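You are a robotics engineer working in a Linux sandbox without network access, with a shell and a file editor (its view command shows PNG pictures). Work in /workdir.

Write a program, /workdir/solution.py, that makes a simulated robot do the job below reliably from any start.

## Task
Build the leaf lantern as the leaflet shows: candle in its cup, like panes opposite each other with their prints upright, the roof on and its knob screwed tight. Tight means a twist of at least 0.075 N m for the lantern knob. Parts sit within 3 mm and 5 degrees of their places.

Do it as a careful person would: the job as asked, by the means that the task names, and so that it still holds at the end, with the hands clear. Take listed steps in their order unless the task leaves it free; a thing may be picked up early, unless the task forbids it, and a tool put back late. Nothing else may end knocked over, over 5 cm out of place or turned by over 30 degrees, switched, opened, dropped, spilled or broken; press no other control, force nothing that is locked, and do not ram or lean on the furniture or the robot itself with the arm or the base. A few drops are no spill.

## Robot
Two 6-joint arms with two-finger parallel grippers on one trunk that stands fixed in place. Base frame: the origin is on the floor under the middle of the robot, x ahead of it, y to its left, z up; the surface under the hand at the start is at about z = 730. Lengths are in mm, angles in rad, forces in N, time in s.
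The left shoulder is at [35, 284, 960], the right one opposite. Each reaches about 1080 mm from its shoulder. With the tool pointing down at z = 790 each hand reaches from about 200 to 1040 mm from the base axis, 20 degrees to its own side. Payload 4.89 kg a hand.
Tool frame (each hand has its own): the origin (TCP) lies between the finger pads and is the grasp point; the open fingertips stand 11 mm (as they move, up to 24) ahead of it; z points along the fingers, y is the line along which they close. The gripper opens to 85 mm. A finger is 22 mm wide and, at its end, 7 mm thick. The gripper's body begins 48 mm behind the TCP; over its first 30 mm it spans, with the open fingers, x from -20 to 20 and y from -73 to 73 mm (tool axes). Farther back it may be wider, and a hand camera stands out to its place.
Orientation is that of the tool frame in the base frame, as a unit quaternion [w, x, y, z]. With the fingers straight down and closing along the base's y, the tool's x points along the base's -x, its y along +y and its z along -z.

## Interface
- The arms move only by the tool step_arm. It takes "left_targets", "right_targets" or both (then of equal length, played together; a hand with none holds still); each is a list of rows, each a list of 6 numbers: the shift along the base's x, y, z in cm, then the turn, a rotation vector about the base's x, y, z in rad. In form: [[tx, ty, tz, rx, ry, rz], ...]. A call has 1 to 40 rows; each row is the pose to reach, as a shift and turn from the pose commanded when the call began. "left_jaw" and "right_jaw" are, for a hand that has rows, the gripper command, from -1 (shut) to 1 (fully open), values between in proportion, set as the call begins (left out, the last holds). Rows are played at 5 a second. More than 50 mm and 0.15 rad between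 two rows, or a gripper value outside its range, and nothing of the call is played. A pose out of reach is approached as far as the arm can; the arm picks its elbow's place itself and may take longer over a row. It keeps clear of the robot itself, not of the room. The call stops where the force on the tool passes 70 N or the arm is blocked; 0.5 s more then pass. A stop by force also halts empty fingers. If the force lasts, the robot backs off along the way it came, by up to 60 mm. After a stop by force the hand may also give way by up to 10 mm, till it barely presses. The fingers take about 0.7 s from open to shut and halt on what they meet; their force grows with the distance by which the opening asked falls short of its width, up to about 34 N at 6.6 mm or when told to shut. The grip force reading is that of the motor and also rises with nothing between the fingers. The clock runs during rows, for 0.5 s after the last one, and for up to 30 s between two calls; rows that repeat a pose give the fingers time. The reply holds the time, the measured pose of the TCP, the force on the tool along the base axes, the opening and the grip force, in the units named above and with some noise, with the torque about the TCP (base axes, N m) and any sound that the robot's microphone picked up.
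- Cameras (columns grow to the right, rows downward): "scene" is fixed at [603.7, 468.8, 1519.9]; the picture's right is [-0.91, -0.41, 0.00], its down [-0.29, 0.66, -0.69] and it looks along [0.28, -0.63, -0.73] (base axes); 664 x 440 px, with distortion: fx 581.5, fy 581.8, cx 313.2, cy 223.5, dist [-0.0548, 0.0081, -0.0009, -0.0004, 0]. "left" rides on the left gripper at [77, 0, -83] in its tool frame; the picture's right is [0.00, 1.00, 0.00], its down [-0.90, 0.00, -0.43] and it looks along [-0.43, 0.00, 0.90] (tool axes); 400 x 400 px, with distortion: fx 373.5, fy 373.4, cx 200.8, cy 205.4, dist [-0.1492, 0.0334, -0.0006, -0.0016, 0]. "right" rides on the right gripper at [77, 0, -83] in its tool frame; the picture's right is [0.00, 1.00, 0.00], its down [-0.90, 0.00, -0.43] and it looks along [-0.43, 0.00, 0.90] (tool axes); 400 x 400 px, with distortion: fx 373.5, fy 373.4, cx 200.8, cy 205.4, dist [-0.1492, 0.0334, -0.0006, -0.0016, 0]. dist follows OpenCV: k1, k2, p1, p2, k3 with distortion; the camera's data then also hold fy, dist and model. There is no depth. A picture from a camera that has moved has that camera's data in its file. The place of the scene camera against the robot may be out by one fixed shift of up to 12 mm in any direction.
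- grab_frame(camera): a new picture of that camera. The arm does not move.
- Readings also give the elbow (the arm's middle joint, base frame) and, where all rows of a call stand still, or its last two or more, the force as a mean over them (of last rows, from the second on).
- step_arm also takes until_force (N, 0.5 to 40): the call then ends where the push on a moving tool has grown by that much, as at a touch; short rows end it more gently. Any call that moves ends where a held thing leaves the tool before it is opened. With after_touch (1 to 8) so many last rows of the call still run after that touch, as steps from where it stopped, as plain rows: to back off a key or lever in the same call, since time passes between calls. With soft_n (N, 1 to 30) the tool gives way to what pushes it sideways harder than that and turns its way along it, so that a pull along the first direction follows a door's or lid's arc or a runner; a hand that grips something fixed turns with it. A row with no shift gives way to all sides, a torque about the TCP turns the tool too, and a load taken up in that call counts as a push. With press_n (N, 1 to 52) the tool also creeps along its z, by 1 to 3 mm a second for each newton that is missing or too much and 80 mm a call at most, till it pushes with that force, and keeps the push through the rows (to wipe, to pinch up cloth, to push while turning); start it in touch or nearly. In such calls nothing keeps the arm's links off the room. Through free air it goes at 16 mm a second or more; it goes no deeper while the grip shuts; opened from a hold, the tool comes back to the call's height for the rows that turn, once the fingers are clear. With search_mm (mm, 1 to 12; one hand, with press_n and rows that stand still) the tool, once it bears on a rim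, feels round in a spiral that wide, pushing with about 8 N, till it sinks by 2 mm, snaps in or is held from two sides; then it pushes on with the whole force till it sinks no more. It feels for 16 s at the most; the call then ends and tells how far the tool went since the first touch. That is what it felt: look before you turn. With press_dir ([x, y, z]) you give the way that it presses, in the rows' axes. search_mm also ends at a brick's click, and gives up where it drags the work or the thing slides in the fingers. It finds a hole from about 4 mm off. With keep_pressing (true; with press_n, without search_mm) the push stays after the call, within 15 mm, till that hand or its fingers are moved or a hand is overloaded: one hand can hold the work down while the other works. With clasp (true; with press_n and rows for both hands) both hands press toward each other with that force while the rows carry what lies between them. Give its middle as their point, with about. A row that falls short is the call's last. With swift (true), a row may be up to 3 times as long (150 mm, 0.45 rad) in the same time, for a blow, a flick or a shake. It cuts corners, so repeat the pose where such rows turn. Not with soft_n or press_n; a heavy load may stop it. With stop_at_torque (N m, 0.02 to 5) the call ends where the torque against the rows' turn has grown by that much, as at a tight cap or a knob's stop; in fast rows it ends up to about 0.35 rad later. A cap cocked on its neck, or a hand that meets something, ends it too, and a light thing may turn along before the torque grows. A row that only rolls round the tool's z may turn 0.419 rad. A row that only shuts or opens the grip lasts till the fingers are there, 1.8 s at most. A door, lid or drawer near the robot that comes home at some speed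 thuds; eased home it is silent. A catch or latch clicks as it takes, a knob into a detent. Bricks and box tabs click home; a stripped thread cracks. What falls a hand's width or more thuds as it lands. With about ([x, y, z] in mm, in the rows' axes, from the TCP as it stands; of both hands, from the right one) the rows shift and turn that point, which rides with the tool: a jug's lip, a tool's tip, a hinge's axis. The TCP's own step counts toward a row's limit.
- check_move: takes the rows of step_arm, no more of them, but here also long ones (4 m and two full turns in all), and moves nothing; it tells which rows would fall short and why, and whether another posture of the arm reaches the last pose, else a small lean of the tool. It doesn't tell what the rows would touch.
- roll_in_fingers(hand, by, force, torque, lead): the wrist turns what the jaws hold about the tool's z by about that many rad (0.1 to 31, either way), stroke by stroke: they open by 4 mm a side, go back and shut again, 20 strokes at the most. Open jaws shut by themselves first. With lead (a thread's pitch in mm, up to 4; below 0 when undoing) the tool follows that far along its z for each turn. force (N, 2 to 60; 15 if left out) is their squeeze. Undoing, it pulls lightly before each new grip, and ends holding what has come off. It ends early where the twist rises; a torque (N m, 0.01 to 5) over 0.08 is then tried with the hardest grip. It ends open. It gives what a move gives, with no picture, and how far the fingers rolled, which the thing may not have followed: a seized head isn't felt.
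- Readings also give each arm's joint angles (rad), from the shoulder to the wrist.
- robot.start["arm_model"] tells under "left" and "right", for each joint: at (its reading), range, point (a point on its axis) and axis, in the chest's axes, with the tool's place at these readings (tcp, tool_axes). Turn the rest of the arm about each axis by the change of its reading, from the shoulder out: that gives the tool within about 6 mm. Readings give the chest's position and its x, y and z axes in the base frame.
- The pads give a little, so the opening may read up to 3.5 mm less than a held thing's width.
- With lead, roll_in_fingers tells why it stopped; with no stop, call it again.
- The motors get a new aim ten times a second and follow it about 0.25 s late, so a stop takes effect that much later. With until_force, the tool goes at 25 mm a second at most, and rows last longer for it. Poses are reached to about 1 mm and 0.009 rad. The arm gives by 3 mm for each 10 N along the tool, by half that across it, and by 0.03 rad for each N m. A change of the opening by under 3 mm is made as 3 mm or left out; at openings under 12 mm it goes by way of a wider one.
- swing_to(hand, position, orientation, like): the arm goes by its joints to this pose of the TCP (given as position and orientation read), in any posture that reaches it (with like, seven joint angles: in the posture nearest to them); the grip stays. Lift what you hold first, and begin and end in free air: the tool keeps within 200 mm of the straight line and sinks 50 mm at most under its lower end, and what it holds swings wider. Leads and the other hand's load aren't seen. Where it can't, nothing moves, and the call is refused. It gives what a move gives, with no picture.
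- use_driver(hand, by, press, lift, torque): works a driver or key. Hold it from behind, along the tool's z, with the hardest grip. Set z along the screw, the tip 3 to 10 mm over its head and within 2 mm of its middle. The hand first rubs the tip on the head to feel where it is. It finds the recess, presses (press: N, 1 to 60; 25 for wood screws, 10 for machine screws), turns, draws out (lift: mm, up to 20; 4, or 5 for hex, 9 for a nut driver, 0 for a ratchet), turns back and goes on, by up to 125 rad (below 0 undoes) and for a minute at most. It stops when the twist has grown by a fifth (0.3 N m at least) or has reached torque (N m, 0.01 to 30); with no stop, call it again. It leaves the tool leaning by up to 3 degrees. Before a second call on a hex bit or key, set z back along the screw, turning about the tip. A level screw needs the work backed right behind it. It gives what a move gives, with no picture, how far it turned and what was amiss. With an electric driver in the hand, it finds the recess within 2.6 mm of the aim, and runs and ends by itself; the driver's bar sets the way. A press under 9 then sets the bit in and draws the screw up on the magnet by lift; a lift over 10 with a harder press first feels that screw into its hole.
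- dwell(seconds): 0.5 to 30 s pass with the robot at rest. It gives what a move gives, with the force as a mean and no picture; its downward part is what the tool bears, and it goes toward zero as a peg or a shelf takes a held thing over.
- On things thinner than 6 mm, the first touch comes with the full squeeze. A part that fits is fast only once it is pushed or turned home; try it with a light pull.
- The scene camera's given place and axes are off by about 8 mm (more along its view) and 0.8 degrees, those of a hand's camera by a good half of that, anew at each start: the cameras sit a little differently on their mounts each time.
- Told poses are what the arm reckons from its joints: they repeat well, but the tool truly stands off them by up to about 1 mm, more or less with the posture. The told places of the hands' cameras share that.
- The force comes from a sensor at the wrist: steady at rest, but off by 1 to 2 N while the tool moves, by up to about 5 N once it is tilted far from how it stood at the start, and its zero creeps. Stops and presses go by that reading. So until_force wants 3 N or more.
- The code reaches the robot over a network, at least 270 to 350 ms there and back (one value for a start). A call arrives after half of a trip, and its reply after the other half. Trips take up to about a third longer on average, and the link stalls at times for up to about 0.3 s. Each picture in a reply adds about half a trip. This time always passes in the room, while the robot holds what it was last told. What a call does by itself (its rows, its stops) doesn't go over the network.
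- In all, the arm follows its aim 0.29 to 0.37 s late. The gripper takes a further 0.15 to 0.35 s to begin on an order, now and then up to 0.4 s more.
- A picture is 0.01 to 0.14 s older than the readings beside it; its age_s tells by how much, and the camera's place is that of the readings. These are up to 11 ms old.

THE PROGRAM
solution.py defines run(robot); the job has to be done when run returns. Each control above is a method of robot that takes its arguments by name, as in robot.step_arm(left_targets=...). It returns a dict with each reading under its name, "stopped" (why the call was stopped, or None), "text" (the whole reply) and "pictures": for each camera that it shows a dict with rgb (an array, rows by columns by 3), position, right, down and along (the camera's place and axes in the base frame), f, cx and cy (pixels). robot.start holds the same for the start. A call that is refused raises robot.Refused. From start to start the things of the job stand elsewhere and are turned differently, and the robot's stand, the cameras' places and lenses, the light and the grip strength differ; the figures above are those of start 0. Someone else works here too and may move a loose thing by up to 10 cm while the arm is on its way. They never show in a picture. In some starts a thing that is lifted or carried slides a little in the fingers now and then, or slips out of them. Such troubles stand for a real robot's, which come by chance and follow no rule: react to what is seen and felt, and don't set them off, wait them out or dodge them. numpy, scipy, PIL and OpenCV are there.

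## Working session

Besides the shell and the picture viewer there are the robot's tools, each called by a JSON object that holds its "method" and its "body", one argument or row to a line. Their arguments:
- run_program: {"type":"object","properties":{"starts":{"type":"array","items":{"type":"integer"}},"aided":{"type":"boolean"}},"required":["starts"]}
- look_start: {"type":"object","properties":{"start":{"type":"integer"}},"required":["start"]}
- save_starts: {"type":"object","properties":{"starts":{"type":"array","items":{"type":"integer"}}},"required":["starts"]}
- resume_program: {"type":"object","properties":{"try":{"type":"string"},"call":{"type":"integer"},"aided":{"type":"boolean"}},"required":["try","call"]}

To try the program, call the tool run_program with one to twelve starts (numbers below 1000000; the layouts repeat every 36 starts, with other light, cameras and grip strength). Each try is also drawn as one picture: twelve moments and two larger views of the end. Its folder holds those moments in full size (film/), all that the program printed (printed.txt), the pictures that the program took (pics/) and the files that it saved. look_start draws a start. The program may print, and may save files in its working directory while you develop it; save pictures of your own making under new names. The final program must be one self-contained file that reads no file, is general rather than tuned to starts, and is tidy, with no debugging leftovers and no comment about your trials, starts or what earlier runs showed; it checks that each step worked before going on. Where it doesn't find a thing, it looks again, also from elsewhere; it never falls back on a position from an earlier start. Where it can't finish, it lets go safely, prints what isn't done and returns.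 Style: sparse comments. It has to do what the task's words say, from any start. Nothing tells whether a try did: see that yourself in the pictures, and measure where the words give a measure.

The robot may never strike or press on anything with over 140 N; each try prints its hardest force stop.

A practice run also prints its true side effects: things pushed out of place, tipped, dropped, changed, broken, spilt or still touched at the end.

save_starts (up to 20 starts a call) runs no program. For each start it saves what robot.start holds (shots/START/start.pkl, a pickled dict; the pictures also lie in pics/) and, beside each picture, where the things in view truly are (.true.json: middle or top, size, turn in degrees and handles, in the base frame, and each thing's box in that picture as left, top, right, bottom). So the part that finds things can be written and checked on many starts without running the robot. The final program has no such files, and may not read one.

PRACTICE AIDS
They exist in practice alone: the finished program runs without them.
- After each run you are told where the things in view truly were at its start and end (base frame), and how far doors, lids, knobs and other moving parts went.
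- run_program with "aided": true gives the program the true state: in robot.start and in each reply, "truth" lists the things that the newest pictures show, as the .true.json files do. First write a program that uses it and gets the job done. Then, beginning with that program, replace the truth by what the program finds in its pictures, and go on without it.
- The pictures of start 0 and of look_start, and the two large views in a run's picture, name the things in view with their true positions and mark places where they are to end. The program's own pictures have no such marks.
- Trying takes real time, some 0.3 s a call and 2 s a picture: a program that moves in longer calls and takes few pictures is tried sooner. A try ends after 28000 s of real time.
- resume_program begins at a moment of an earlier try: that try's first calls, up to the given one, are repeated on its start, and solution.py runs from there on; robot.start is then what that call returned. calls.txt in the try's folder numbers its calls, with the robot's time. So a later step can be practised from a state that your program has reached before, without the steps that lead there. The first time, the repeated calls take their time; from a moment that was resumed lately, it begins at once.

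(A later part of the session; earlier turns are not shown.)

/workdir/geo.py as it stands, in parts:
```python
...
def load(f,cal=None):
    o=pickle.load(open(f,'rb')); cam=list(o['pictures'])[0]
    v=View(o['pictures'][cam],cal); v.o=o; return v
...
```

```bash
cd /workdir && cat src/e_build.py src/z_log.py src/dev_drop.py
```

```text
# ---------------------------------------------------------------- building

# Heights of the fingertips and of the grip's middle over the foot, width there, openings for taking and letting go.
Grip = collections.namedtuple("Grip", "tip middle width take release")
GRIPS = {"cup": Grip(3.5, 12, 47, 62, 58), "candle": Grip(20, 33, 40, 56, 52), "post": Grip(74, 92, 18, 34, 30),
         "pane": Grip(52, 70, 3, 22, 14), "roof": Grip(36.5, 45, 30, 50, 44), "knob": Grip(5, 17, 24.3, 42, 38)}
# Height of the seat over the base's foot, and the depth to which the part sinks in on its way there.
Seat = collections.namedtuple("Seat", "height depth")
SEATS = {"cup": Seat(26, 6), "candle": Seat(33, 13), "post": Seat(8, 18), "pane": Seat(26, 92), "roof": Seat(110, 8),
         "knob": Seat(168, 4)}
# upright is the hand's tilt at which the held part stands upright; final tells whether place is at its seat.
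Plan = collections.namedtuple("Plan", "arm grasp hold upright place final")
SQUARE = ("post", "pane", "roof")
SOCKET = 48.0
THREAD = 6.0
CARRY = 30.0


def grasp_pose(part, yaw, tilt):
    """The pose at which the fingers reach as far over the part as its seat and the ground allow."""
    grip, pose = GRIPS[part.kind], vec(0, 0, 0, yaw, tilt)
    (wide, _, along), up = tool_axes(pose).T, part.axes[:, 2] if part.lean > 6 else UP
    depth = grip.middle - grip.tip - 11 * abs(wide @ up)
    beyond = np.clip(depth / max(-along @ up, 0.1), 5, 20)
    middle = part.pos + up * (grip.middle + max(-beyond * along @ up - depth, 0))
    height = middle[2] - part.world(part.corners)[:, 2].min() - 2
    beyond = min(beyond, (height - 11 * abs(wide[2])) / -along[2])
    pose[:3] = middle - along * (fingertip(grip.width) - beyond)
    return pose


def way_in(kind, pose, foot):
    """The legs from just over the rim down to the seated pose. A pane goes in corner first, so that the posts guide it."""
    depth = SEATS[kind].depth
    if kind == "pane":
        along = rot_z(pose[3])[:, 0]
        steps = (5, 0.9, 10), (-5, 0.9, 10), (-19, 0.3, 10), (-27, 0, 0)
        way = [tipped(pose, foot - 42.2 * along, tilt) + np.r_[shift * along + (depth + rise) * UP, 0, 0]
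               for rise, shift, tilt in steps]
    else:
        way = [raised(pose, depth + 5), raised(pose, max(depth - 7, 0))]
    return [(way[0], 5), (way[1:], 1.3), (raised(pose, min(way[-1][2] - pose[2], 6)), 5), (raised(pose, -6), 1.3)]


class Builder(Scout):
    def __init__(self, robot):
        super().__init__(robot)
        self.tight = False

    def seat(self, part):
        """The part as it stands in the finished lantern."""
        x, y, turned = part.spot
        return Part(part.kind, self.base.world((x, y, SEATS[part.kind].height)), rot_z(self.base.yaw + turned))

    def in_place(self, part, sunk=0.0):
        seat = self.seat(part)
        askew = abs(wrap(part.yaw - seat.yaw, SYMMETRY[part.kind])) if part.kind in SQUARE else 0
        return norm(part.middle - seat.middle + sunk * UP) < 4 and max(part.lean, askew) < 4.5

    # ------------------------------------------------------------ planning a grasp

    def grasps(self, part, arms, terrain):
        """The ways to take the part, best first; a fallen post may be taken by either end."""
        kind, options = part.kind, []
        arms = [arm for arm in arms if arm.side * (part.pos - self.base.pos)[1] > -130]
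        ends = [part] + [part.flipped()] * (kind == "post" and part.lean > 45)
        spins = np.arange(0, 360, SYMMETRY[kind] or 15) + 15 * (kind == "knob")
        tilts = range(-44, 61, 4) if part.lean > 6 else range(0, 37, 4)
        for arm, end, spin, tilt in itertools.product(arms, ends, spins, tilts):
            closing = end.axes @ rot_z(spin)[:, 1]
            if abs(closing[2]) > 0.5:
                continue
            pose = grasp_pose(end, wrap(heading(closing) - 90), tilt)
            hold, slack, body = hold_at(pose, end), arm.slack(raised(pose, 50)), arm.body(pose, GRIPS[kind].take)
            room = slack > 8 and end.distance(body).min() > 0 and terrain.room(body)
            if room >= 3:
                upright = pose_for(hold, end.pos, 0)[4]
                strain = abs(upright) / 4 + abs(pose[3] - arm.links(pose)[1]) / 30 + 20 * abs(closing[2])
                merit = min(room, 9) + min(slack, 40) / 10 - strain + (not self.parked(arm))
                options.append((merit, Plan(arm, pose, hold, upright, None, False)))
        return [plan for _, plan in sorted(options, key=lambda option: -option[0])]

    def carriable(self, part, plan, high):
        path = high.route(plan.arm, plan.grasp, plan.place, GRIPS[part.kind].width, bulk(part, plan.hold))
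        return min(map(plan.arm.slack, path)) > 6

    def direct(self, part, grasps, terrain, high):
        """A plan that takes the part straight to its seat, if there is one."""
        kind, seat = part.kind, self.seat(part)
        for plan in [plan for plan in grasps if abs(plan.upright) < 67][:60]:
            arm, places = plan.arm, []
            for choice in np.arange(-360, 361, SYMMETRY[kind] if kind in SQUARE else 15):
                pose = pose_for(plan.hold, seat.pos, seat.yaw + choice)
                room = arm.slack(raised(pose, SEATS[kind].depth + 30)) > 8 and terrain.room(arm.body(pose, GRIPS[kind].release))
                strain = abs(pose[3] - arm.links(pose)[1]) / 60 + abs(pose[3] - plan.grasp[3]) / 45
                places += [(strain - min(room, 8), plan._replace(place=pose, final=True))] * (room >= 1)
            for _, option in sorted(places, key=lambda item: item[0])[:3]:
                if self.carriable(part, option, high):
                    return option
        return None

    def relay(self, part, grasps, terrain, high):
        """A plan that lays the part on a free spot of the board, as near to upright as the hand can turn it."""
        spots = self.base.pos + lattice((-30, 20, 70), (-330, -260, -130, 130, 260, 330), [0])
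        room = np.min([other.distance(spots + 10 * UP) for other in self.scene if other is not part], axis=0)
        order = np.argsort(np.linalg.norm(spots - part.pos, axis=1) / 10 - room.clip(0, 100))
        for lean, plan in itertools.product((0, 90, -90, 180), grasps[:40]):
            tilt = wrap(plan.upright + lean)
            for spot, yaw in itertools.product(spots[order] if -37 < tilt < 61 else [], (90, -90, 0)):
                outline = part.at(*held_at(vec(0, 0, 0, yaw, tilt), plan.hold)).world(part.corners)
                pose = np.r_[spot - np.r_[outline[:, :2].mean(0), outline[:, 2].min()], yaw, tilt]
                arm, outline, option = plan.arm, outline + pose[:3], plan._replace(place=pose)
                free = terrain.under(outline, 20).max() - terrain.under(outline, 0).min() < 1
                if (free and arm.slack(pose) > 40 and terrain.room(arm.body(pose, GRIPS[part.kind].take)) >= 3
                        and self.carriable(part, option, high)):
                    return option
        return None

    def plan(self, part, arms):
        """Chooses the hand, its grasp and the pose for setting the part down."""
        terrain, high = self.terrain(part), self.terrain(part, CARRY)
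        grasps = self.grasps(part, arms, terrain)
        plan = self.direct(part, grasps, terrain, high) or (part.kind != "pane" and self.relay(part, grasps, terrain, high))
        if not plan:
            raise Trouble(f"no hand can get at the {part.kind} as it lies")
        part.pos, part.axes = held_at(plan.grasp, plan.hold)
        return plan

    # ------------------------------------------------------------ taking and placing

    def pick(self, part):
        """Grips the part; gives the plan for it, or None if the hand missed."""
        kind, grip = part.kind, GRIPS[part.kind]
        arm, grasp, *_ = self.plan(part, self.arms)
        lean, views = 1.5 * (kind in ("post", "pane")), []
        if kind == "pane":
            aside = grasp[3] + 45 * np.sign(arm.links(grasp)[1] - grasp[3])
            views.append(self.view_from(arm, arm.viewpoint(part.world((0, 0, 70)), 190, aside, grasp[4]), grip.take))
            if not self.refine(part, views, 8, lean):
                return None
            grasp = self.plan(part, [arm]).grasp
        if not self.refine(part, views + [self.view_from(arm, raised(grasp, 50), grip.take)], 2 if views else 12, lean):
            return None
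        plan = self.plan(part, [arm])
        if norm(plan.grasp[3:] - grasp[3:]) > 20 or norm(plan.grasp[:2] - arm.pos[:2]) > 20:
            self.go(arm, raised(plan.grasp, 50))
        stop = arm.travel([(np.r_[plan.grasp[:2], arm.pos[2], plan.grasp[3:]], 15), (plan.grasp, 5)], until_force=8)
        if not stop and self.refine(part, views + [arm.look()], 2, lean, 0.45):
            grasp = grasp_pose(part, *plan.grasp[3:])
            if norm(grasp[:3] - arm.pos) > 1.2:
                arm.follow([(grasp, 3)])
            arm.grip(0)
            if max(grip.width - 3.5, 1) < arm.width < grip.width + 2.5:
                self.centre_in_hand(arm, part)
                return plan
            arm.grip(grip.take)
        arm.follow([(raised(arm.aim, 40), 10)])
        return None

    def centre_in_hand(self, arm, part):
        """The pads square the part up and centre it; a picture then tells just how it sits."""
        arm.take(part)
        at, axes = arm.hold
        grasp = at + axes[:, 2] * GRIPS[part.kind].middle
        up = axes[:, 2] * [1, 0, 1] / norm(axes[::2, 2])
        side = np.cross(up, (0, 1, 0))
        spin = heading((axes[:, 0] @ side, axes[1, 0] * np.cross(up, side)[1]))
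        square = {"cup": spin, "candle": spin, "knob": 30 * np.floor(spin / 30) + 15}.get(part.kind, 90 * round(spin / 90))
        arm.hold = grasp * [1, 0, 1] - up * GRIPS[part.kind].middle, np.c_[side, np.cross(up, side), up] @ rot_z(square)
        if self.fit_held(arm, [arm.look()], vec(1.5, 1, 0, 0, 0, 0), vec(0.7, 0.4, 0, 0, 0.2, 0.2)) > 0.5:
            arm.take(part)
        arm.read(arm.reply)

    def fit_held(self, arm, views, spans, sigma):
        part = arm.load
        return fit(part, views, self.scene, spans, sigma, rot_z(arm.pose[3]), part.world((0, 0, GRIPS[part.kind].middle)))

    def check_hold(self, arm, views):
        """Notes how far the part has slid down in the fingers, and whether it has plainly swung aside too."""
        part, was = arm.load, copy.copy(arm.load)
        part.pos = part.pos - 12 * UP
        share = self.fit_held(arm, views, vec(0, 0, 20, 0, 0, 0), vec(0.3, 0.3, 30, 0.1, 0.3, 0.1))
        slid = Part(part.kind, np.r_[was.pos[:2], part.pos[2]], was.axes)
        swung = self.fit_held(arm, views, vec(6, 0, 4, 0, 12, 0), vec(4, 0.3, 4, 0.1, 8, 0.1))
        if swung < max(share + 0.08, 0.6):
            part.pos, part.axes = slid.pos, slid.axes
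        if max(share, swung) > 0.55 and np.linalg.norm(part.world(part.corners) - was.world(part.corners), axis=1).max() > 1.5:
            arm.take(part)
        arm.read(arm.reply)
        return share, norm(part.pos - was.pos), swung

    def carry(self, arm, goal):
        """Lifts the held part clear and brings it to the goal; tells whether it is still in the hand."""
        part = arm.load
        path = self.terrain(part, CARRY).route(arm, arm.pose, goal, arm.width, bulk(part, arm.hold))
        clear = np.r_[path[0, :2], min(arm.pos[2] + 24, path[0, 2]), path[0, 3:]]
        stop = arm.follow([(clear, 8), (path[0], 20), (path, 25), (goal, 12)])
        held = arm.width > max(GRIPS[part.kind].width - 4.5, 1.0)
        return held and not (stop and norm(arm.pos - goal[:3]) > 10)

    def seated(self, arm, foot, near):
        """The pose, with a yaw near this one, at which the held part stands in its seat."""
        kind, yaw = arm.load.kind, self.seat(arm.load).yaw
        period = SYMMETRY[kind] if kind in SQUARE else 1
        return pose_for(arm.hold, foot, yaw + period * round((near - pose_for(arm.hold, foot, yaw)[3]) / period))

    def insert(self, arm, yaw):
        """Takes the held part to its seat and lowers it, trying a little to each side where it bears on a rim."""
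        part = arm.load
        depth, step = SEATS[part.kind].depth, 1.0 if part.kind == "knob" else 2.0
        offsets = [(0, 0)] * 2 + [(step, angle) for angle in (0, 180, 90, 270)] + [(1.5 * step, angle) for angle in range(45, 360, 45)]
        for radius, angle in offsets:
            for _ in range(3):
                foot = self.seat(part).pos + radius * rot_z(yaw + angle)[:, 0]
                if not self.carry(arm, raised(self.seated(arm, foot, yaw), depth + 30)):
                    return False
                own, (side, steady) = arm.look(), self.watch(arm)
                if steady or not self.follow(self.base, [own, side]):
                    break
            self.check_hold(arm, [own, side])
            pose = self.seated(arm, foot, yaw)
            arm.follow(way_in(part.kind, pose, foot), until_force=3.5)
            if arm.width < 1:
                return False
            if arm.pos[2] - pose[2] < min(depth / 2, 4.5):
                return True
        return False

    def let_go(self, arm):
        """Opens, draws the hand up, and gives a picture from either end of that way."""
        part, arm.load = arm.load, None
        arm.grip(GRIPS[part.kind].release)
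        view = arm.look()
        arm.follow([(raised(arm.aim, 55), 10)])
        return [view, arm.look()]

    def set_down(self, arm, pose):
        """Lowers whatever the hand still holds at this pose till it bears, and lets go; tells whether it held anything."""
        if arm.width > 1:
            lack = self.terrain(arm.load, CARRY).lack(arm.body(pose, arm.width, bulk(arm.load, arm.hold)), 10)
            self.carry(arm, raised(pose, lack + 12))
        held = arm.width > 1
        if held:
            arm.follow([(np.r_[arm.aim[:2], self.level, arm.aim[3:]], 3)], until_force=4)
            self.let_go(arm)
        arm.load = None
        return held

    def verify(self, arm, part, views, sunk=0.0):
        """Measures a part that has been set down; tells whether it stands in its place."""
        seat, swing = self.seat(part), 15 * (part.kind == "knob")
        part.pos, part.axes = seat.pos - sunk * UP, rot_z(part.yaw) if swing else seat.axes
        share = fit(part, views + [self.watch(arm)[0]], self.scene, vec(3, 3, 7, 0, 0, swing), vec(2, 2, 3, 2, 2, 2 + swing))
        return share > 0.55 and self.in_place(part, sunk)

    def assemble(self, part):
        """Takes the part to its seat, and goes after it again if it is missed, lost or left askew."""
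        for _ in range(8):
            home, plan = copy.copy(part), self.pick(part)
            if plan and not plan.final:
                if self.set_down(plan.arm, plan.place):
                    continue
            elif plan and not self.insert(plan.arm, plan.place[3]):
                self.set_down(plan.arm, plan.grasp)
            elif plan and self.verify(plan.arm, part, self.let_go(plan.arm)):
                break
            self.find_again(part, [home, self.seat(part)])
            if self.in_place(part):
                break
        else:
            raise Trouble(f"the {part.kind} could not be placed")
        part.pos, part.axes = self.seat(part).pos, self.seat(part).axes
        self.placed.append(part)

    def tighten(self, knob):
        """Screws the knob down; tells whether it came tight at the end of its thread."""
        arm, rolled, grip = min(self.arms, key=lambda arm: norm(arm.pos - knob.pos)), 0.0, GRIPS["knob"]
        grasp = np.r_[knob.pos + UP * (10 + fingertip(grip.width)), 0, 0]
        self.go(arm, raised(grasp, 50), grip.take)
        for _ in range(7):
            pose = raised(grasp, -min(rolled / (2 * np.pi), THREAD))
            if arm.travel([(np.r_[pose[:2], arm.pos[2], pose[3:]], 15), (pose, 5)], jaw=grip.take, until_force=8):
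                break
            arm.travel([(pose, 5)])
            arm.read(self.robot.roll_in_fingers(hand=arm.name, by=10.0, lead=1.0, torque=0.12))
            arm.rebase()
            rolled += arm.reply.get("fingers rolled", 10.0)
            if "rose to the torque" in arm.reply["text"]:
                arm.load = knob
                return self.verify(arm, knob, self.let_go(arm), THREAD) or rolled > 2 * np.pi * (THREAD - 1)
        arm.follow([(raised(arm.aim, 50), 10)])
        return False

    def build(self):
        self.find_base()
        self.calibrate()
        views = self.find_kit()
        posts = sorted(self.parts("post"), key=lambda post: post.pos[0])
        panes = sorted(self.parts("pane"), key=lambda pane: self.redness(pane, views))
        (cup,), (candle,), (roof,), (knob,) = map(self.parts, ("cup", "candle", "roof", "knob"))
        corners = [(x * (SOCKET + 0.2), y * (SOCKET + 0.2), 0) for x in (1, -1) for y in (1, -1)]
        sides = [(SOCKET, 0, 90), (-SOCKET, 0, 90), (0, -SOCKET, 0), (0, SOCKET, 0)]
        centre = [(0, 0, 0)] * 2
        for part, spot in zip([cup, candle, *posts, *panes, roof, knob], centre + corners + sides + centre):
            part.spot = spot
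            self.assemble(part)
        for _ in range(2):
            self.tight = self.tighten(knob)
            if self.tight:
                return
            self.placed.remove(knob)
            self.find_again(knob, [self.seat(knob)])
            self.assemble(knob)
        raise Trouble("the knob did not come tight")

    def withdraw(self):
        """Lets go of anything still held, and takes both hands clear."""
        self.watching = False
        for arm in self.arms:
            with contextlib.suppress(Trouble, self.robot.Refused):
                if arm.load:
                    self.set_down(arm, arm.pose)
                self.move(arm, self.parking(arm))

    def undone(self):
        counts = {kind: count - sum(part.kind == kind for part in self.placed) for kind, count in list(KIT.items())[1:]}
        return [f"{count} {kind}(s) not placed" for kind, count in counts.items() if count] + ["knob not tight"] * (not self.tight)


def run(robot):
    builder = Builder(robot)
    try:
        builder.build()
    except (Trouble, robot.Refused) as trouble:
        print(f"Stopped: {trouble}. Not done: {', '.join(builder.undone())}.")
    builder.withdraw()


# ---- development logging
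import pickle as _pickle, traceback as _tb, re as _re
_LOG = open('log.txt', 'w', buffering=1); _N = [0]; _VIEWS = []
def _r(v, n=1): return np.round(np.asarray(v, float), n).tolist()
def _log(*a): print(*a, file=_LOG)
class _Robot:
    def __init__(s, r): s._r = r; s.start = r.start; s.Refused = r.Refused
    def __getattr__(s, name):
        def call(**k):
            o = getattr(s._r, name)(**k); _N[0] += 1
            if name == 'grab_frame':
                _log(f'  #{_N[0]} pic', k['camera'])
                s.truth = o.get('truth'); return o
            h = 'left' if 'left_targets' in k or k.get('hand') == 'left' else 'right'
            extra = {a: (round(b, 2) if isinstance(b, float) else b) for a, b in k.items() if 'targets' not in a}
            odd = [l for l in o['text'].splitlines() if 'joints allow' not in l and not _re.match(r'\s*(t|left_|right_|chest)\w*[ :]', l) and l.strip()]
            _log(f"  #{_N[0]} t{o['t']:.0f} {h[0]} n{len(k.get(h + '_targets', []))}", extra or '', _r(o[h + '_position']), 'F', _r(o.get(h + '_mean force', o[h + '_contact_force'])), 'T', _r(o[h + '_torque'], 3), 'w', o[h + '_grip_width'], ' | '.join(odd)[:400])
            return o
        return call
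_fit = fit
def fit(part, views, scene, spans, sigma, *a, **k):
    p, ax = part.pos.copy(), part.axes.copy()
    q = _fit(part, views, scene, spans, sigma, *a, **k)
    _log('    fit', part.kind, 'v', [v.n for v in views], 'share %.2f' % q, 'pos', _r(part.pos, 2), 'moved', _r(part.pos - p, 2), 'rot', _r(np.degrees(Rotation.from_matrix(part.axes @ ax.T).as_rotvec()), 2), 'yaw %.1f' % part.yaw, 'lean', _r(np.degrees(part.axes[:2, 2])))
    _FITS.append(dict(views=[v.n for v in views], kind=part.kind, before=(p, ax), after=(part.pos.copy(), part.axes.copy()), share=q, spans=spans, sigma=sigma, a=a, k=k, scene=[(s.kind, s.pos.copy(), s.axes.copy()) for s in scene if s is not part and s.kind in SHAPES]))
    return q
_FITS = []
_look = Arm.look
def _look2(s):
    v = _look(s); v.n = _N[0]; b = v.blinds[0]
    T = getattr(s.robot, 'truth', None)
    if s.load and T:
        h = max(q.corners[:, 2].max() for q in s.load.solids); c = s.load.world((0, 0, h / 2))
        t = min([t for t in T if s.load.kind in t['name']] or T, key=lambda t: norm(t['centre'] - c))
        _log('    TRUE', t['name'], 'off', _r((t['centre'] - c) @ rot_z(s.pose[3])), 'tilt', t['tilt'], 'mine %.1f' % np.degrees(np.arccos(min(s.load.axes[2, 2], 1))), 'yaw %.1f' % wrap(t['yaw'] - s.load.yaw, 90))
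    _VIEWS.append(dict(view=None, n=v.n, hand=s.name, width=s.width, tool=(b.pos, b.axes), truth=getattr(s.robot, 'truth', None), load=s.load and s.load.kind, jpg=cv2.imencode('.png', v.rgb.astype(np.uint8))[1], told=v.told.copy(), told_axes=v.told_axes, focal=v.focal, middle=v.middle, dist=v.dist, mount=v.mount.copy(), blinds=v.blinds))
    return v
Arm.look = _look2
_play = Arm.play
def _play2(s, poses, *a, **k):
    o = _play(s, poses, *a, **k)
    if not o: _log('    err', _r(s.pose - s.aim, 2))
    return o
Arm.play = _play2
def _show(x):
    if isinstance(x, Part): return f'{x.kind}@{_r(x.pos)}' + (f'lean{x.lean:.0f}' if x.lean > 3 else '')
    if isinstance(x, Arm): return x.name
    if isinstance(x, (bool, np.bool_)): return bool(x)
    if isinstance(x, (np.ndarray, float)): return _r(x, 2)
    if isinstance(x, (tuple, list)): return [_show(y) for y in x]
    return x if isinstance(x, (str, int, type(None))) else '.'
def _trace(name):
    f = getattr(Builder, name)
    def g(s, *a, **k):
        _log('>', name, _show(a))
        o = f(s, *a, **k)
        _log('<', name, _show(o))
        return o
    setattr(Builder, name, g)
for _n in 'find_base calibrate find_kit find_again plan pick check_hold carry insert assemble tighten verify identify set_down follow watch'.split():
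    if hasattr(Builder, _n): _trace(_n)
_run = run
def run(robot):
    try: _run(_Robot(robot))
    except Exception:
        _log(_tb.format_exc()); print(_tb.format_exc()[-400:])
    finally:
        import resource; _log('MEM', resource.getrusage(0).ru_maxrss // 1000, 'cpu', round(resource.getrusage(0).ru_utime))
        _pickle.dump(dict(fits=_FITS, views={d['n']: dict(d, blinds=[(b.pos, b.axes, [q.corners for q in b.solids]) for b in d['blinds']]) for d in _VIEWS}), open('data.pkl', 'wb'))

# ---- dev: deliberate drops to practise the recovery
_rng = np.random.default_rng()
_DROPS = {'cup': 1, 'candle': 1, 'post': 2, 'pane': 0, 'roof': 0, 'knob': 1}
_carry, _play0, _assemble = Builder.carry, Arm.play, Builder.assemble
def _carry2(s, arm, goal):
    k = arm.load.kind
    if _DROPS[k] and norm(goal[:2] - arm.pos[:2]) > 40 and arm.load not in _dropped:
        _DROPS[k] -= 1; _dropped.append(arm.load); arm.drop = _rng.uniform(0.2, 0.7 if k == 'knob' else 1.0)
    return _carry(s, arm, goal)
_dropped = []
def _play1(s, poses, jaw=None, **o):
    f = getattr(s, 'drop', None)
    if not f: return _play0(s, poses, jaw, **o)
    s.drop = None
    _play0(s, poses[:max(int(f * len(poses)), 2)])
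    _log('DROP', s.load.kind, round(f, 2), _r(s.load.pos))
    s.grip(s.width + 12); s.grip(0)
    return 'dropped'
_count = [0]
def _assemble2(s, part):
    _count[0] += 1
    try: _assemble(s, part)
    except Trouble as e:
        _log('TROUBLE', e); print('TROUBLE', e); s.watching = True
        if part.kind in ('roof', 'knob'): raise
    if _count[0] == 6 and sum(p.kind == 'post' for p in s.placed) < 4: raise Trouble('posts missing')
Builder.carry, Arm.play, Builder.assemble = _carry2, _play1, _assemble2
```

```bash
cd /workdir && cat lg.sh; ls runs/025_start19; grep -n "" runs/025_start19/log.txt | tail -40 | cut -c1-330
```

```text
#!/bin/bash
# lg.sh run n [head]
awk -v k=$2 '/> assemble/{n++} n==k' /workdir/runs/$1/log.txt | grep -v " plan \|> check_hold" | sed -E 's/(left|right) joints allow[^]]*\]//; s/stopped in row ([0-9]+) \([a-z ]+\): /STOP\1 /; s/the force on the tool changed/force/' | cut -c1-${4:-190} | head -${3:-200}
calls.txt
data.pkl
film
film.png
log.txt
pics
printed.txt
solution.py
395:< plan ['left', [880.44, 81.13, 773.8, 87.65, -24.0], [[30.35, -0.0, 27.8], [[-0.39, 0.0, -0.92], [0.0, 1.0, 0.0], [0.92, -0.0, -0.39]]], 66.86, [736.33, 12.42, 812.67, 60.15, 66.86], True]
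396:  #110 t301 l n33 {'until_force': 8} [881.2, 83.0, 827.1] F [2.0, 0.7, -0.7] T [-0.13, 0.22, -0.02] w 56.4 left hand out of reach, approached as far as the arm can: row 12 (row 12: joint 6 at its end (1 is at the shoulder); short by 2.0 mm and 0.157 rad)
397:  #111 t303 l n7  [880.8, 82.9, 866.8] F [2.0, 1.2, -1.2] T [-0.21, 0.23, -0.08] w 56.4 
398:    err [-0.4, -0.1, -0.3, 0.04, 0.05]
399:< pick None
400:> find_again ['candle@[878.8, 42.1, 760.7]lean91', ['candle@[878.9, 42.0, 760.7]lean91', 'candle@[743.1, 24.3, 773.8]']]
401:  #112 t305 l n32 {'left_jaw': 1.0} [880.2, 84.3, 866.5] F [1.6, 0.7, -1.1] T [-0.14, 0.16, -0.03] w 85.2 left hand out of reach, approached as far as the arm can: row 1 (row 1: joint 6 at its end (1 is at the shoulder); short by 16.0 mm and 0.122 rad)
402:TROUBLE the left hand was held up on its way
403:< assemble None
404:> assemble ['post@[752.3, -110.6, 740.8]']
405:> pick ['post@[752.3, -110.6, 740.8]']
406:> plan ['post@[752.3, -110.6, 740.8]', ['right', 'left']]
407:< plan ['right', [752.25, -110.59, 838.74, 1.01, 0.0], [[0.0, 0.0, 97.9], [[-1.0, -0.0, 0.0], [-0.0, 1.0, -0.0], [-0.0, -0.0, -1.0]]], -0.0, [791.15, 72.62, 846.74, 0.2, -0.0], True]
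408:  #113 t306 l n27 {'left_jaw': 1.0} [879.2, 87.2, 866.7] F [1.9, 1.2, -0.3] T [-0.18, 0.23, -0.05] w 85.2 left hand out of reach, approached as far as the arm can: row 1 (row 1: joint 6 at its end (1 is at the shoulder); short by 15.0 mm and 0.122 rad)
409:TROUBLE the left hand was held up on its way
410:< assemble None
411:> assemble ['post@[752.3, -171.0, 740.8]']
412:> pick ['post@[752.3, -171.0, 740.8]']
413:> plan ['post@[752.3, -171.0, 740.8]', ['right', 'left']]
414:< plan ['right', [752.32, -171.02, 838.74, 0.92, 0.0], [[0.0, 0.0, 97.9], [[-1.0, -0.0, 0.0], [-0.0, 1.0, 0.0], [-0.0, 0.0, -1.0]]], -0.0, [791.49, -23.78, 846.74, 0.2, -0.0], True]
415:  #114 t308 l n27 {'left_jaw': 1.0} [876.9, 89.4, 866.8] F [1.3, 0.3, -1.0] T [-0.08, 0.12, 0.01] w 85.2 left hand out of reach, approached as far as the arm can: row 1 (row 1: joint 6 at its end (1 is at the shoulder); short by 15.0 mm and 0.122 rad)
416:TROUBLE the left hand was held up on its way
417:< assemble None
418:> assemble ['post@[812.5, -170.7, 740.8]']
419:> pick ['post@[812.5, -170.7, 740.8]']
420:> plan ['post@[812.5, -170.7, 740.8]', ['right', 'left']]
421:< plan ['right', [812.47, -170.74, 838.74, 0.97, 0.0], [[0.0, 0.0, 97.9], [[-1.0, -0.0, 0.0], [-0.0, 1.0, -0.0], [-0.0, -0.0, -1.0]]], -0.0, [694.75, 72.28, 846.74, 0.2, -0.0], True]
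422:  #115 t309 l n27 {'left_jaw': 1.0} [875.3, 90.8, 866.7] F [1.5, -0.1, -0.9] T [-0.03, 0.16, 0.03] w 85.2 left hand out of reach, approached as far as the arm can: row 1 (row 1: joint 6 at its end (1 is at the shoulder); short by 15.0 mm and 0.122 rad)
423:TROUBLE the left hand was held up on its way
424:< assemble None
425:> assemble ['post@[812.8, -110.4, 740.8]']
426:> pick ['post@[812.8, -110.4, 740.8]']
427:> plan ['post@[812.8, -110.4, 740.8]', ['right', 'left']]
428:< plan ['right', [812.76, -110.45, 838.74, 0.7, 0.0], [[0.0, 0.0, 97.9], [[-1.0, 0.0, 0.0], [0.0, 1.0, -0.0], [-0.0, -0.0, -1.0]]], -0.0, [695.09, -24.12, 846.74, 0.2, -0.0], True]
429:  #116 t310 l n27 {'left_jaw': 1.0} [872.9, 93.2, 866.4] F [1.8, 0.6, -0.7] T [-0.11, 0.2, -0.01] w 85.2 left hand out of reach, approached as far as the arm can: row 1 (row 1: joint 6 at its end (1 is at the shoulder); short by 15.0 mm and 0.122 rad)
430:TROUBLE the left hand was held up on its way
431:  #117 t313 r n12  [518.8, -430.2, 1050.3] F [-0.3, -0.4, -0.4] T [0.01, -0.02, 0.02] w 85.2 
432:    err [-0.3, -0.76, 0.09, 0.22, 0.29]
433:  #118 t315 l n32  [872.4, 94.7, 866.4] F [2.0, 0.7, -0.9] T [-0.13, 0.23, -0.02] w 85.2 left hand out of reach, approached as far as the arm can: row 1 (row 1: joint 6 at its end (1 is at the shoulder); short by 16.0 mm and 0.122 rad)
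434:MEM 308 cpu 43
```

```bash
cd /workdir && ./lg.sh 025_start26 2 130 260 | tail -75
```

```text
< follow False
    fit candle v [96, 98, 101, 103] share 0.86 pos [886.35, 16.12, 740.09] moved [-1.59, -1.0, -0.56] rot [-0.84, 0.53, -0.0] yaw -0.0 lean [0.5, 0.8]
    fit candle v [96, 98, 101, 103] share 0.54 pos [744.3, 17.75, 768.36] moved [2.35, -6.18, -5.3] rot [-10.36, -4.16, 0.0] yaw 0.4 lean [-4.1, 10.3]
  #104 t257 l n12 {'left_jaw': 1.0} [519.9, 430.4, 1050.4] F [-0.2, 0.3, -0.5] T [-0.04, 0.07, 0.04] w 84.8 
    err [0.13, -0.57, -0.64, -0.01, 0.21]
  #105 t262 r n19 {'right_jaw': 1.0} [841.5, 41.9, 926.5] F [0.6, 0.8, 1.0] T [-0.04, 0.05, -0.05] w 85.1 
    err [-0.81, -0.26, 0.18, -0.09, -0.25]
  #106 pic right
  #107 t266 r n8 {'right_jaw': 1.0} [853.2, 18.4, 930.3] F [0.2, 0.2, 0.0] T [-0.02, 0.06, -0.03] w 85.1 
    err [0.47, 0.39, -0.73, 0.27, 0.0]
  #108 pic right
  #109 t268 r n7 {'right_jaw': 1.0} [788.5, 0.6, 900.0] F [1.3, -1.3, 0.1] T [0.24, 0.25, 0.15] w 85.1 
    err [0.17, 0.14, 0.52, -0.27, -0.06]
  #110 pic right
  #111 t273 r n16 {'right_jaw': 1.0} [903.0, -70.4, 907.4] F [-0.2, -0.9, -1.0] T [0.17, 0.06, 0.06] w 85.1 
    err [-0.39, -0.1, -0.28, 0.42, 0.32]
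  #112 pic right
> identify ['candle', ['.', '.', '.', '.'], [887.94, 17.13, 772.16], ['candle@[887.9, 17.1, 740.7]', 'candle@[741.9, 23.9, 773.7]'], ['roof@[851.6, -290.9, 740.7]', 'knob@[876.9, -43.1, 740.7]', 'post@[751.3, -171.0, 740.7]', 'post@[751.3, -110.8, 740.7]', 'po
    fit candle v [106, 108, 110, 112] share 0.93 pos [885.39, 15.18, 740.93] moved [-2.55, -1.95, 0.27] rot [-0.56, 0.28, -0.0] yaw -0.0 lean [0.3, 0.6]
    fit candle v [106, 108, 110, 112] share 0.92 pos [885.4, 15.19, 740.91] moved [-4.75, -1.36, 1.51] rot [-0.57, 0.29, -0.0] yaw 25.0 lean [0.3, 0.6]
    fit candle v [106, 108, 110, 112] share 0.93 pos [885.37, 15.17, 740.92] moved [-5.25, -1.8, 1.52] rot [-0.58, 0.33, 0.0] yaw 49.8 lean [0.3, 0.6]
    fit candle v [106, 108, 110, 112] share 0.75 pos [881.56, 14.49, 741.9] moved [2.82, 2.54, -8.6] rot [5.77, -4.87, -0.44] yaw -0.8 lean [5.7, 1.6]
    fit candle v [106, 108, 110, 112] share 0.70 pos [886.06, 15.72, 798.9] moved [0.23, -0.42, -3.5] rot [-0.47, 1.3, 0.0] yaw 148.3 lean [-1.3, -0.5]
    fit candle v [106, 108, 110, 112] share 0.57 pos [902.82, 13.14, 757.73] moved [-1.76, -0.8, -1.91] rot [-2.68, 3.49, -2.75] yaw 47.6 lean [-34.4, 9.0]
    fit candle v [106, 108, 110, 112] share 0.59 pos [899.6, 13.73, 761.0] moved [-0.8, -1.51, 0.46] rot [-0.22, -0.17, -0.14] yaw 47.7 lean [-32.4, 3.1]
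    fit candle v [106, 108, 110, 112] share 0.54 pos [899.26, 16.3, 758.97] moved [-0.24, -0.18, -0.67] rot [1.31, -1.97, 0.79] yaw 141.9 lean [-30.6, -0.9]
    fit candle v [106, 108, 110, 112] share 0.60 pos [904.84, 12.78, 753.21] moved [3.55, 0.14, -1.57] rot [0.19, -4.37, 0.85] yaw -151.2 lean [-32.8, 7.6]
    fit candle v [106, 108, 110, 112] share 0.58 pos [900.15, 10.12, 750.51] moved [-0.55, -2.87, -3.46] rot [-1.7, 0.42, -1.0] yaw -153.3 lean [-26.7, 10.6]
    fit candle v [106, 108, 110, 112] share 0.55 pos [899.2, 13.37, 761.74] moved [1.48, -3.18, -0.32] rot [-1.82, -2.33, -0.93] yaw -104.1 lean [-32.8, 7.0]
    fit candle v [106, 108, 110, 112] share 0.53 pos [895.41, 38.73, 759.39] moved [-0.31, -1.82, -0.37] rot [-0.4, -0.11, 0.68] yaw -75.0 lean [15.2, -55.3]
    fit candle v [106, 108, 110, 112] share 0.51 pos [907.56, -6.3, 759.71] moved [-2.42, -0.74, -0.06] rot [-2.7, -1.24, -6.0] yaw -68.4 lean [-18.2, 54.2]
    fit candle v [106, 108, 110, 112] share 0.49 pos [907.37, -6.2, 760.26] moved [-3.19, -0.92, 0.5] rot [-3.29, -1.56, -7.04] yaw -68.2 lean [-18.0, 54.3]
    fit candle v [106, 108, 110, 112] share 0.55 pos [907.96, -7.66, 758.64] moved [-0.63, 0.33, -1.13] rot [0.32, 0.1, -1.5] yaw 106.6 lean [-15.6, 55.1]
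    fit candle v [106, 108, 110, 112] share 0.49 pos [893.99, 38.6, 758.05] moved [1.47, -1.93, -1.72] rot [-0.87, -0.24, 1.73] yaw -73.9 lean [16.7, -54.8]
    fit candle v [106, 108, 110, 112] share 0.52 pos [895.42, 38.75, 759.51] moved [-0.44, -1.79, -0.25] rot [-0.4, -0.1, 0.82] yaw -75.1 lean [15.2, -55.2]
    fit candle v [106, 108, 110, 112] share 0.54 pos [881.39, 13.01, 805.6] moved [4.02, -0.5, -0.45] rot [-0.9, 1.65, -0.16] yaw 146.8 lean [20.1, 5.7]
    fit candle v [106, 108, 110, 112] share 0.58 pos [866.18, 18.96, 803.16] moved [-1.26, -1.01, -1.46] rot [-0.44, -0.37, -0.31] yaw -145.0 lean [36.5, -6.1]
    fit candle v [106, 108, 110, 112] share 0.52 pos [900.51, 11.22, 749.97] moved [-0.79, -2.93, -3.71] rot [-2.15, 1.3, -1.38] yaw -143.9 lean [-26.7, 9.0]
    fit candle v [106, 108, 110, 112] share 0.55 pos [900.8, 15.02, 754.27] moved [-0.43, 0.6, -3.31] rot [-1.35, -0.25, -0.81] yaw 147.0 lean [-30.0, 5.9]
    fit candle v [106, 108, 110, 112] share 0.53 pos [899.57, 16.29, 752.31] moved [0.56, 1.1, -2.95] rot [2.84, 0.7, 1.48] yaw -151.4 lean [-26.3, -0.7]
    fit candle v [106, 108, 110, 112] share 0.55 pos [872.26, 25.48, 811.43] moved [-0.09, 1.05, 0.98] rot [-1.41, -0.85, -0.43] yaw 122.3 lean [24.0, -14.5]
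    fit candle v [106, 108, 110, 112] share 0.57 pos [908.09, -7.67, 758.16] moved [0.14, -0.02, -0.47] rot [0.16, 0.04, 0.27] yaw 106.4 lean [-15.9, 55.0]
    fit candle v [106, 108, 110, 112] share 0.55 pos [900.51, 9.86, 749.11] moved [0.0, -1.36, -0.85] rot [-0.97, 0.91, -0.68] yaw -144.5 lean [-25.8, 10.2]
    fit candle v [106, 108, 110, 112] share 0.57 pos [900.56, 9.52, 749.52] moved [0.41, -0.6, -0.99] rot [-0.08, 0.68, -0.19] yaw -153.5 lean [-26.1, 10.7]
    fit candle v [106, 108, 110, 112] share 0.60 pos [905.25, 12.67, 752.58] moved [0.41, -0.11, -0.63] rot [0.03, -0.0, 0.02] yaw -151.2 lean [-32.8, 7.5]
    fit candle v [106, 108, 110, 112] share 0.93 pos [885.37, 15.17, 740.92] moved [3.81, 0.68, -0.98] rot [1.04, -5.37, 0.05] yaw -0.7 lean [0.3, 0.6]
    fit candle v [106, 108, 110, 112] share 0.92 pos [885.4, 15.19, 740.91] moved [-0.0, -0.0, 0.0] rot [-0.0, -0.0, 0.0] yaw 25.0 lean [0.3, 0.6]
    fit candle v [106, 108, 110, 112] share 0.93 pos [885.37, 15.17, 740.93] moved [-0.0, -0.0, 0.0] rot [-0.0, -0.0, 0.0] yaw 49.8 lean [0.3, 0.6]
    fit candle v [106, 108, 110, 112] share 0.93 pos [885.39, 15.18, 740.93] moved [-0.0, -0.0, -0.0] rot [-0.0, 0.0, -0.0] yaw -0.0 lean [0.3, 0.6]
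    fit candle v [106, 108, 110, 112] share 0.93 pos [885.37, 15.17, 740.93] moved [-0.0, 0.0, 0.0] rot [0.0, 0.0, -0.0] yaw 49.8 lean [0.3, 0.6]
    fit candle v [106, 108, 110, 112] share 0.93 pos [885.38, 15.17, 740.92] moved [0.0, 0.0, 0.0] rot [0.0, -0.01, 0.0] yaw -0.7 lean [0.3, 0.6]
    fit candle v [106, 108, 110, 112] share 0.93 pos [885.39, 15.18, 740.93] moved [-0.0, -0.0, -0.0] rot [-0.0, 0.0, -0.0] yaw -0.0 lean [0.3, 0.6]
    fit candle v [106, 108, 110, 112] share 0.91 pos [885.69, 15.65, 789.5] moved [0.04, -0.01, 0.78] rot [0.06, 0.16, -0.0] yaw -130.2 lean [-0.5, -0.5]
    fit candle v [106, 108, 110, 112] share 0.92 pos [885.69, 15.64, 789.49] moved [0.03, -0.01, 0.77] rot [0.06, 0.15, -0.0] yaw 179.3 lean [-0.5, -0.5]
    fit candle v [106, 108, 110, 112] share 0.91 pos [885.65, 15.65, 789.49] moved [0.03, -0.0, 0.76] rot [0.04, 0.15, -0.0] yaw 180.0 lean [-0.4, -0.5]
    fit candle v [106, 108, 110, 112] share 0.93 pos [885.39, 15.18, 740.93] moved [-0.0, -0.0, 0.0] rot [-0.0, 0.0, -0.0] yaw -0.0 lean [0.3, 0.6]
< identify candle@[885.4, 15.2, 740.9]
< find_again None
> pick ['candle@[885.4, 15.2, 740.9]']
  #113 t286 l n12 {'left_jaw': 1.0} [492.5, 274.8, 1112.6] F [-0.3, -0.8, 0.3] T [-0.05, 0.09, 0.02] w 84.8 
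    err [0.35, 0.33, 0.92, 0.03, 0.05]
  #114 t290 r n14 {'right_jaw': 0.32} [883.2, 14.7, 835.0] F [0.8, -0.1, -0.3] T [0.01, 0.12, 0.01] w 56.3 
    err [-0.08, -0.01, -0.08, 0.19, -0.08]
  #115 pic right
    fit candle v [115] share 0.93 pos [885.39, 15.09, 740.93] moved [0.0, -0.09, -0.0] rot [0.0, -0.0, -0.0] yaw -0.0 lean [0.3, 0.6]
  #116 t294 r n15 {'until_force': 8} [883.4, 14.6, 785.2] F [0.4, -0.4, 0.1] T [0.07, 0.08, 0.04] w 56.0 
    err [0.1, -0.2, 0.31, -0.27, -0.13]
  #117 pic right
    fit candle v [117] share 0.98 pos [885.21, 14.97, 740.93] moved [-0.18, -0.12, -0.0] rot [0.0, 0.0, -0.0] yaw -0.0 lean [0.3, 0.6]
  #118 t298 r n4 {'right_jaw': -1.0} [883.4, 14.6, 785.4] F [0.3, -0.6, 0.2] T [0.15, 0.07, 0.06] w 39.7 
    err [-0.0, -0.24, 0.36, -0.28, -0.13]
  #119 pic right
    TRUE battery candle off [0.9, 0.7, -0.4] tilt 0 mine 0.5 yaw -8.0
    fit candle v [119] share 0.89 pos [885.31, 15.02, 740.86] moved [0.05, 0.19, -0.0] rot [0.02, -0.03, 0.0] yaw -0.0 lean [0.4, 0.2]
< pick ['right', [883.37, 13.92, 784.91, 30.0, 12.0], [[6.86, -0.0, 43.5], [[-0.85, -0.49, -0.22], [-0.5, 0.87, 0.01], [0.18, 0.11, -0.98]]], 12.53, [739.57, 22.56, 817.61, 30.07, 12.53], True]
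```

```bash
cd /workdir && grep -n "" runs/025_start19/log.txt | sed -n 378,398p | cut -c1-330; tail -12 runs/025_start19/calls.txt | cut -c1-600; python3 -c "
import pickle,glob
s=pickle.load(open(sorted(glob.glob('shots/*/start.pkl'))[0],'rb'))
import pprint; pprint.pprint(s['arm_model']['left'])"
```

```text
378:    fit candle v [100, 102, 104, 106] share 0.95 pos [878.92, 41.95, 760.75] moved [0.0, -0.0, -0.0] rot [-0.0, 0.0, -0.0] yaw -95.8 lean [2.4, 57.2]
379:    fit candle v [100, 102, 104, 106] share 0.90 pos [880.76, 90.19, 760.45] moved [-0.13, 0.49, 0.42] rot [1.25, -0.04, 0.42] yaw -81.6 lean [-1.9, -57.3]
380:    fit candle v [100, 102, 104, 106] share 0.90 pos [880.76, 90.19, 760.45] moved [-0.13, 0.49, 0.42] rot [1.25, -0.04, 0.42] yaw -87.6 lean [-1.9, -57.3]
381:    fit candle v [100, 102, 104, 106] share 0.90 pos [880.76, 90.19, 760.45] moved [-0.13, 0.49, 0.42] rot [1.24, -0.04, 0.42] yaw -83.8 lean [-1.9, -57.3]
382:    fit candle v [100, 102, 104, 106] share 0.95 pos [878.92, 41.95, 760.75] moved [0.0, -0.0, -0.0] rot [0.0, -0.0, -0.0] yaw -95.8 lean [2.4, 57.2]
383:< identify candle@[878.9, 42.0, 760.7]lean91
384:< find_again None
385:> pick ['candle@[878.9, 42.0, 760.7]lean91']
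386:> plan ['candle@[878.9, 42.0, 760.7]lean91', ['right', 'left']]
387:< plan ['left', [880.52, 80.95, 773.8, 87.65, -24.0], [[30.35, -0.0, 27.8], [[-0.39, 0.0, -0.92], [0.0, 1.0, 0.0], [0.92, -0.0, -0.39]]], 66.86, [736.33, 12.42, 812.67, 60.15, 66.86], True]
388:  #107 t289 r n12 {'right_jaw': 1.0} [493.1, -224.6, 1111.4] F [1.1, -0.7, 0.2] T [0.16, 0.11, 0.12] w 85.2 
389:    err [0.45, 0.16, 0.37, -0.02, -0.18]
390:  #108 t296 l n31 {'left_jaw': 0.32} [880.0, 80.7, 826.9] F [1.2, 0.4, 0.1] T [-0.07, 0.11, -0.06] w 56.4 
391:    err [-0.48, -0.04, 0.47, -360.22, -0.02]
392:  #109 pic left
393:    fit candle v [109] share 0.99 pos [878.83, 42.13, 760.75] moved [-0.09, 0.18, 0.0] rot [0.0, 0.0, 0.0] yaw -95.8 lean [2.4, 57.2]
394:> plan ['candle@[878.8, 42.1, 760.7]lean91', ['left']]
395:< plan ['left', [880.44, 81.13, 773.8, 87.65, -24.0], [[30.35, -0.0, 27.8], [[-0.39, 0.0, -0.92], [0.0, 1.0, 0.0], [0.92, -0.0, -0.39]]], 66.86, [736.33, 12.42, 812.67, 60.15, 66.86], True]
396:  #110 t301 l n33 {'until_force': 8} [881.2, 83.0, 827.1] F [2.0, 0.7, -0.7] T [-0.13, 0.22, -0.02] w 56.4 left hand out of reach, approached as far as the arm can: row 12 (row 12: joint 6 at its end (1 is at the shoulder); short by 2.0 mm and 0.157 rad)
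397:  #111 t303 l n7  [880.8, 82.9, 866.8] F [2.0, 1.2, -1.2] T [-0.21, 0.23, -0.08] w 56.4 
398:    err [-0.4, -0.1, -0.3, 0.04, 0.05]
107 289.3 s step_arm
108 296.5 s step_arm
109 296.9 s grab_frame
110 300.8 s step_arm
111 303.1 s step_arm
112 304.9 s step_arm
113 306.2 s step_arm
114 307.5 s step_arm
115 308.8 s step_arm
116 310.1 s step_arm
117 313.4 s step_arm
118 314.6 s step_arm
{'at': [0.18483, 0.02356, 0.0, 1.69192, 1.71566, 1.57062, 0.18466],
 'axis': [[0.0, 0.0, -1.0],
          [0.1837, 0.983, 0.0],
          [0.0, 0.0, 0.0],
          [0.1837, 0.983, 0.0],
          [-0.1837, -0.983, 0.0],
          [0.983, -0.1837, 0.0002],
          [-0.0001, 0.0003, 1.0]],
 'point': [[60.0, 420.0, 0.0],
           [34.7, 284.3, 0.0],
           [34.7, 284.3, 0.0],
           [68.5, 411.3, 424.9],
           [449.8, 340.0, 368.4],
           [426.5, 215.2, 368.4],
           [524.8, 196.8, 268.4]],
 'range': [[-2.96706, 2.96706],
           [-1.65806, 1.95477],
           [0.0, 0.0],
           [0.03491, 2.86234],
           [-1.15192, 4.76475],
           [-2.96706, 2.96706],
           [-3.05433, 3.05433]],
 'slides': [False, False, False, False, False, False, False],
 'tcp': [524.8, 196.7, 126.3],
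 'tool_axes': [[-1.0, 0.0002, -0.0001],
               [0.0002, 1.0, -0.0003],
               [0.0001, -0.0003, -1.0]]}
```

```bash
cd /workdir && ./lg.sh 025_start26 2 185 260 | tail -55; grep -n "" runs/025_start26/log.txt | grep -A3 "lantern cup" | head -20 | cut -c1-220
```

```text
> insert ['right', 30.07]
> carry ['right', [739.63, 22.44, 860.98, 29.79, 12.36]]
  #120 t303 r n19  [740.0, 23.6, 861.7] F [0.8, 0.0, -0.2] T [0.01, 0.11, 0.02] w 39.7 
    err [0.29, 0.28, 0.52, -0.08, -0.15]
< carry True
  #121 pic right
    TRUE battery candle off [0.2, 0.9, 0.4] tilt 0 mine 0.2 yaw -8.0
> watch ['right']
  #122 pic left
    fit base v [122] share 1.00 pos [743.56, 23.53, 740.66] moved [1.62, -0.4, 0.0] rot [-0.0, 0.0, 0.41] yaw 0.5 lean [0.0, 0.0]
< watch ['.', True]
    fit candle v [121, 122] share 0.97 pos [742.58, 24.23, 816.85] moved [0.36, 0.15, 11.74] rot [0.07, -0.12, -0.0] yaw 0.0 lean [0.0, 0.1]
    fit candle v [121, 122] share 0.96 pos [742.72, 24.31, 816.8] moved [0.14, 0.08, -0.05] rot [0.14, -0.24, 0.0] yaw 0.0 lean [-0.2, -0.1]
< check_hold [0.97, 0.0, 0.96]
  #123 t308 r n29 {'until_force': 3.5} [740.2, 23.8, 831.5] F [1.2, 0.1, 0.4] T [0.05, 0.15, 0.03] w 39.7 STOP14 force by as much as was asked; the commanded pose now lies on the row's line, as far along as the tool got
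> carry ['right', [739.63, 22.44, 860.98, 29.79, 12.36]]
  #124 t311 r n12  [739.5, 23.3, 861.3] F [0.6, -0.5, -1.1] T [0.1, 0.08, 0.03] w 39.7 
    err [-0.14, -0.04, 0.06, -0.06, -0.18]
< carry True
  #125 pic right
    TRUE battery candle off [0.8, 0.9, -0.2] tilt 0 mine 0.2 yaw -8.0
> watch ['right']
  #126 pic left
    fit base v [126] share 1.00 pos [743.55, 23.55, 740.66] moved [1.6, -0.38, 0.0] rot [-0.0, 0.0, 0.41] yaw 0.5 lean [0.0, 0.0]
< watch ['.', True]
    fit candle v [125, 126] share 0.96 pos [742.04, 23.82, 816.63] moved [0.31, 0.1, 11.89] rot [0.09, -0.15, 0.0] yaw 0.0 lean [-0.0, 0.1]
    fit candle v [125, 126] share 0.95 pos [742.27, 23.95, 816.61] moved [0.22, 0.13, -0.02] rot [0.4, -0.7, 0.0] yaw 0.0 lean [-0.7, -0.4]
< check_hold [0.96, 0.0, 0.95]
  #127 t316 r n29 {'until_force': 3.5} [739.3, 23.0, 831.4] F [0.8, -0.2, 0.7] T [0.06, 0.11, 0.04] w 39.7 STOP13 force by as much as was asked; the commanded pose now lies on the row's line, as far along as the tool got
> carry ['right', [741.36, 23.44, 860.98, 29.79, 12.36]]
  #128 t320 r n12  [741.3, 24.2, 861.7] F [0.0, -0.0, -0.9] T [0.0, -0.01, -0.01] w 39.7 
    err [-0.03, -0.2, 0.49, -0.05, 0.28]
< carry True
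  #129 pic right
    TRUE battery candle off [0.7, 0.9, 0.4] tilt 1 mine 0.3 yaw -8.0
> watch ['right']
  #130 pic left
    fit base v [130] share 1.00 pos [743.54, 23.53, 740.66] moved [1.6, -0.4, 0.0] rot [-0.0, 0.0, 0.41] yaw 0.5 lean [0.0, 0.0]
< watch ['.', True]
    fit candle v [129, 130] share 0.98 pos [744.28, 25.21, 817.0] moved [0.32, 0.25, 11.87] rot [0.07, -0.11, 0.0] yaw 0.0 lean [-0.4, -0.2]
    fit candle v [129, 130] share 0.98 pos [744.41, 25.29, 816.93] moved [0.13, 0.08, -0.07] rot [0.08, -0.13, 0.0] yaw 0.0 lean [-0.5, -0.3]
< check_hold [0.98, 0.0, 0.98]
  #131 t324 r n29 {'until_force': 3.5} [741.2, 24.3, 831.6] F [0.6, -0.5, 0.6] T [0.1, 0.08, 0.04] w 39.7 STOP12 force by as much as was asked; the commanded pose now lies on the row's line, as far along as the tool got
> carry ['right', [737.89, 21.44, 860.98, 29.79, 12.36]]
  #132 t328 r n12  [737.8, 22.2, 861.4] F [0.7, -0.5, -0.9] T [0.06, 0.14, 0.02] w 39.7 
    err [0.03, -0.05, 0.16, -0.04, -0.17]
< carry True
  #133 pic right
    TRUE battery candle off [-0.1, 0.3, 0.6] tilt 0 mine 0.2 yaw -8.0
> watch ['right']
  #134 pic left
    fit base v [134] share 1.00 pos [743.54, 23.55, 740.66] moved [1.6, -0.39, 0.0] rot [-0.0, 0.0, 0.42] yaw 0.5 lean [0.0, 0.0]
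< watch ['.', True]
    fit candle v [133, 134] share 0.98 pos [740.48, 22.81, 816.89] moved [0.28, 0.06, 12.0] rot [0.07, -0.12, 0.0] yaw 0.0 lean [0.0, 0.1]
    fit candle v [133, 134] share 0.97 pos [740.67, 22.91, 816.85] moved [0.19, 0.11, -0.04] rot [0.29, -0.51, 0.0] yaw 0.0 lean [-0.5, -0.2]
112:    TRUE lantern cup off [0.0, 0.2, 0.2] tilt 0 mine 0.2 yaw 0.0
113:    fit cup v [46] share 0.85 pos [876.95, 102.97, 740.57] moved [0.1, 0.02, 0.0] rot [-0.03, -0.02, 0.0] yaw -0.0 lean [-0.2, -0.0]
114:< pick ['left', [876.89, 102.11, 765.31, -60.0, 0.0], [[0.0, 0.0, 24.65], [[-0.5, 0.87, -0.0], [0.87, 0.5, -0.0], [0.0, -0.0, -1.0]]], 0.0, [741.94, 23.93, 791.31, -59.94, 0.0], True]
115:> insert ['left', -59.94]
--
229:    TRUE lantern cup off [-0.5, 1.1, 0.5] tilt 180 mine 0.7 yaw -35.1
230:    fit cup v [74] share 0.88 pos [866.49, 53.98, 740.23] moved [0.04, 0.06, -0.0] rot [-0.04, -0.04, -0.0] yaw 75.1 lean [0.6, -0.1]
231:< pick ['left', [866.49, 53.52, 764.93, -44.84, 0.0], [[0.0, 0.0, 24.65], [[0.5, 0.87, -0.01], [0.87, -0.5, 0.01], [-0.0, -0.01, -1.0]]], 0.62, [741.75, 24.12, 791.31, -44.93, 0.62], True]
232:> insert ['left', -44.93]
--
238:    TRUE lantern cup off [-0.1, 0.9, 1.1] tilt 180 mine 0.5 yaw -35.2
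239:> watch ['left']
240:  #77 pic right
241:    fit base v [77] share 0.99 pos [740.76, 23.11, 740.66] moved [-1.18, -0.82, -0.0] rot [-0.0, 0.0, 0.04] yaw 0.1 lean [0.0, 0.0]
```

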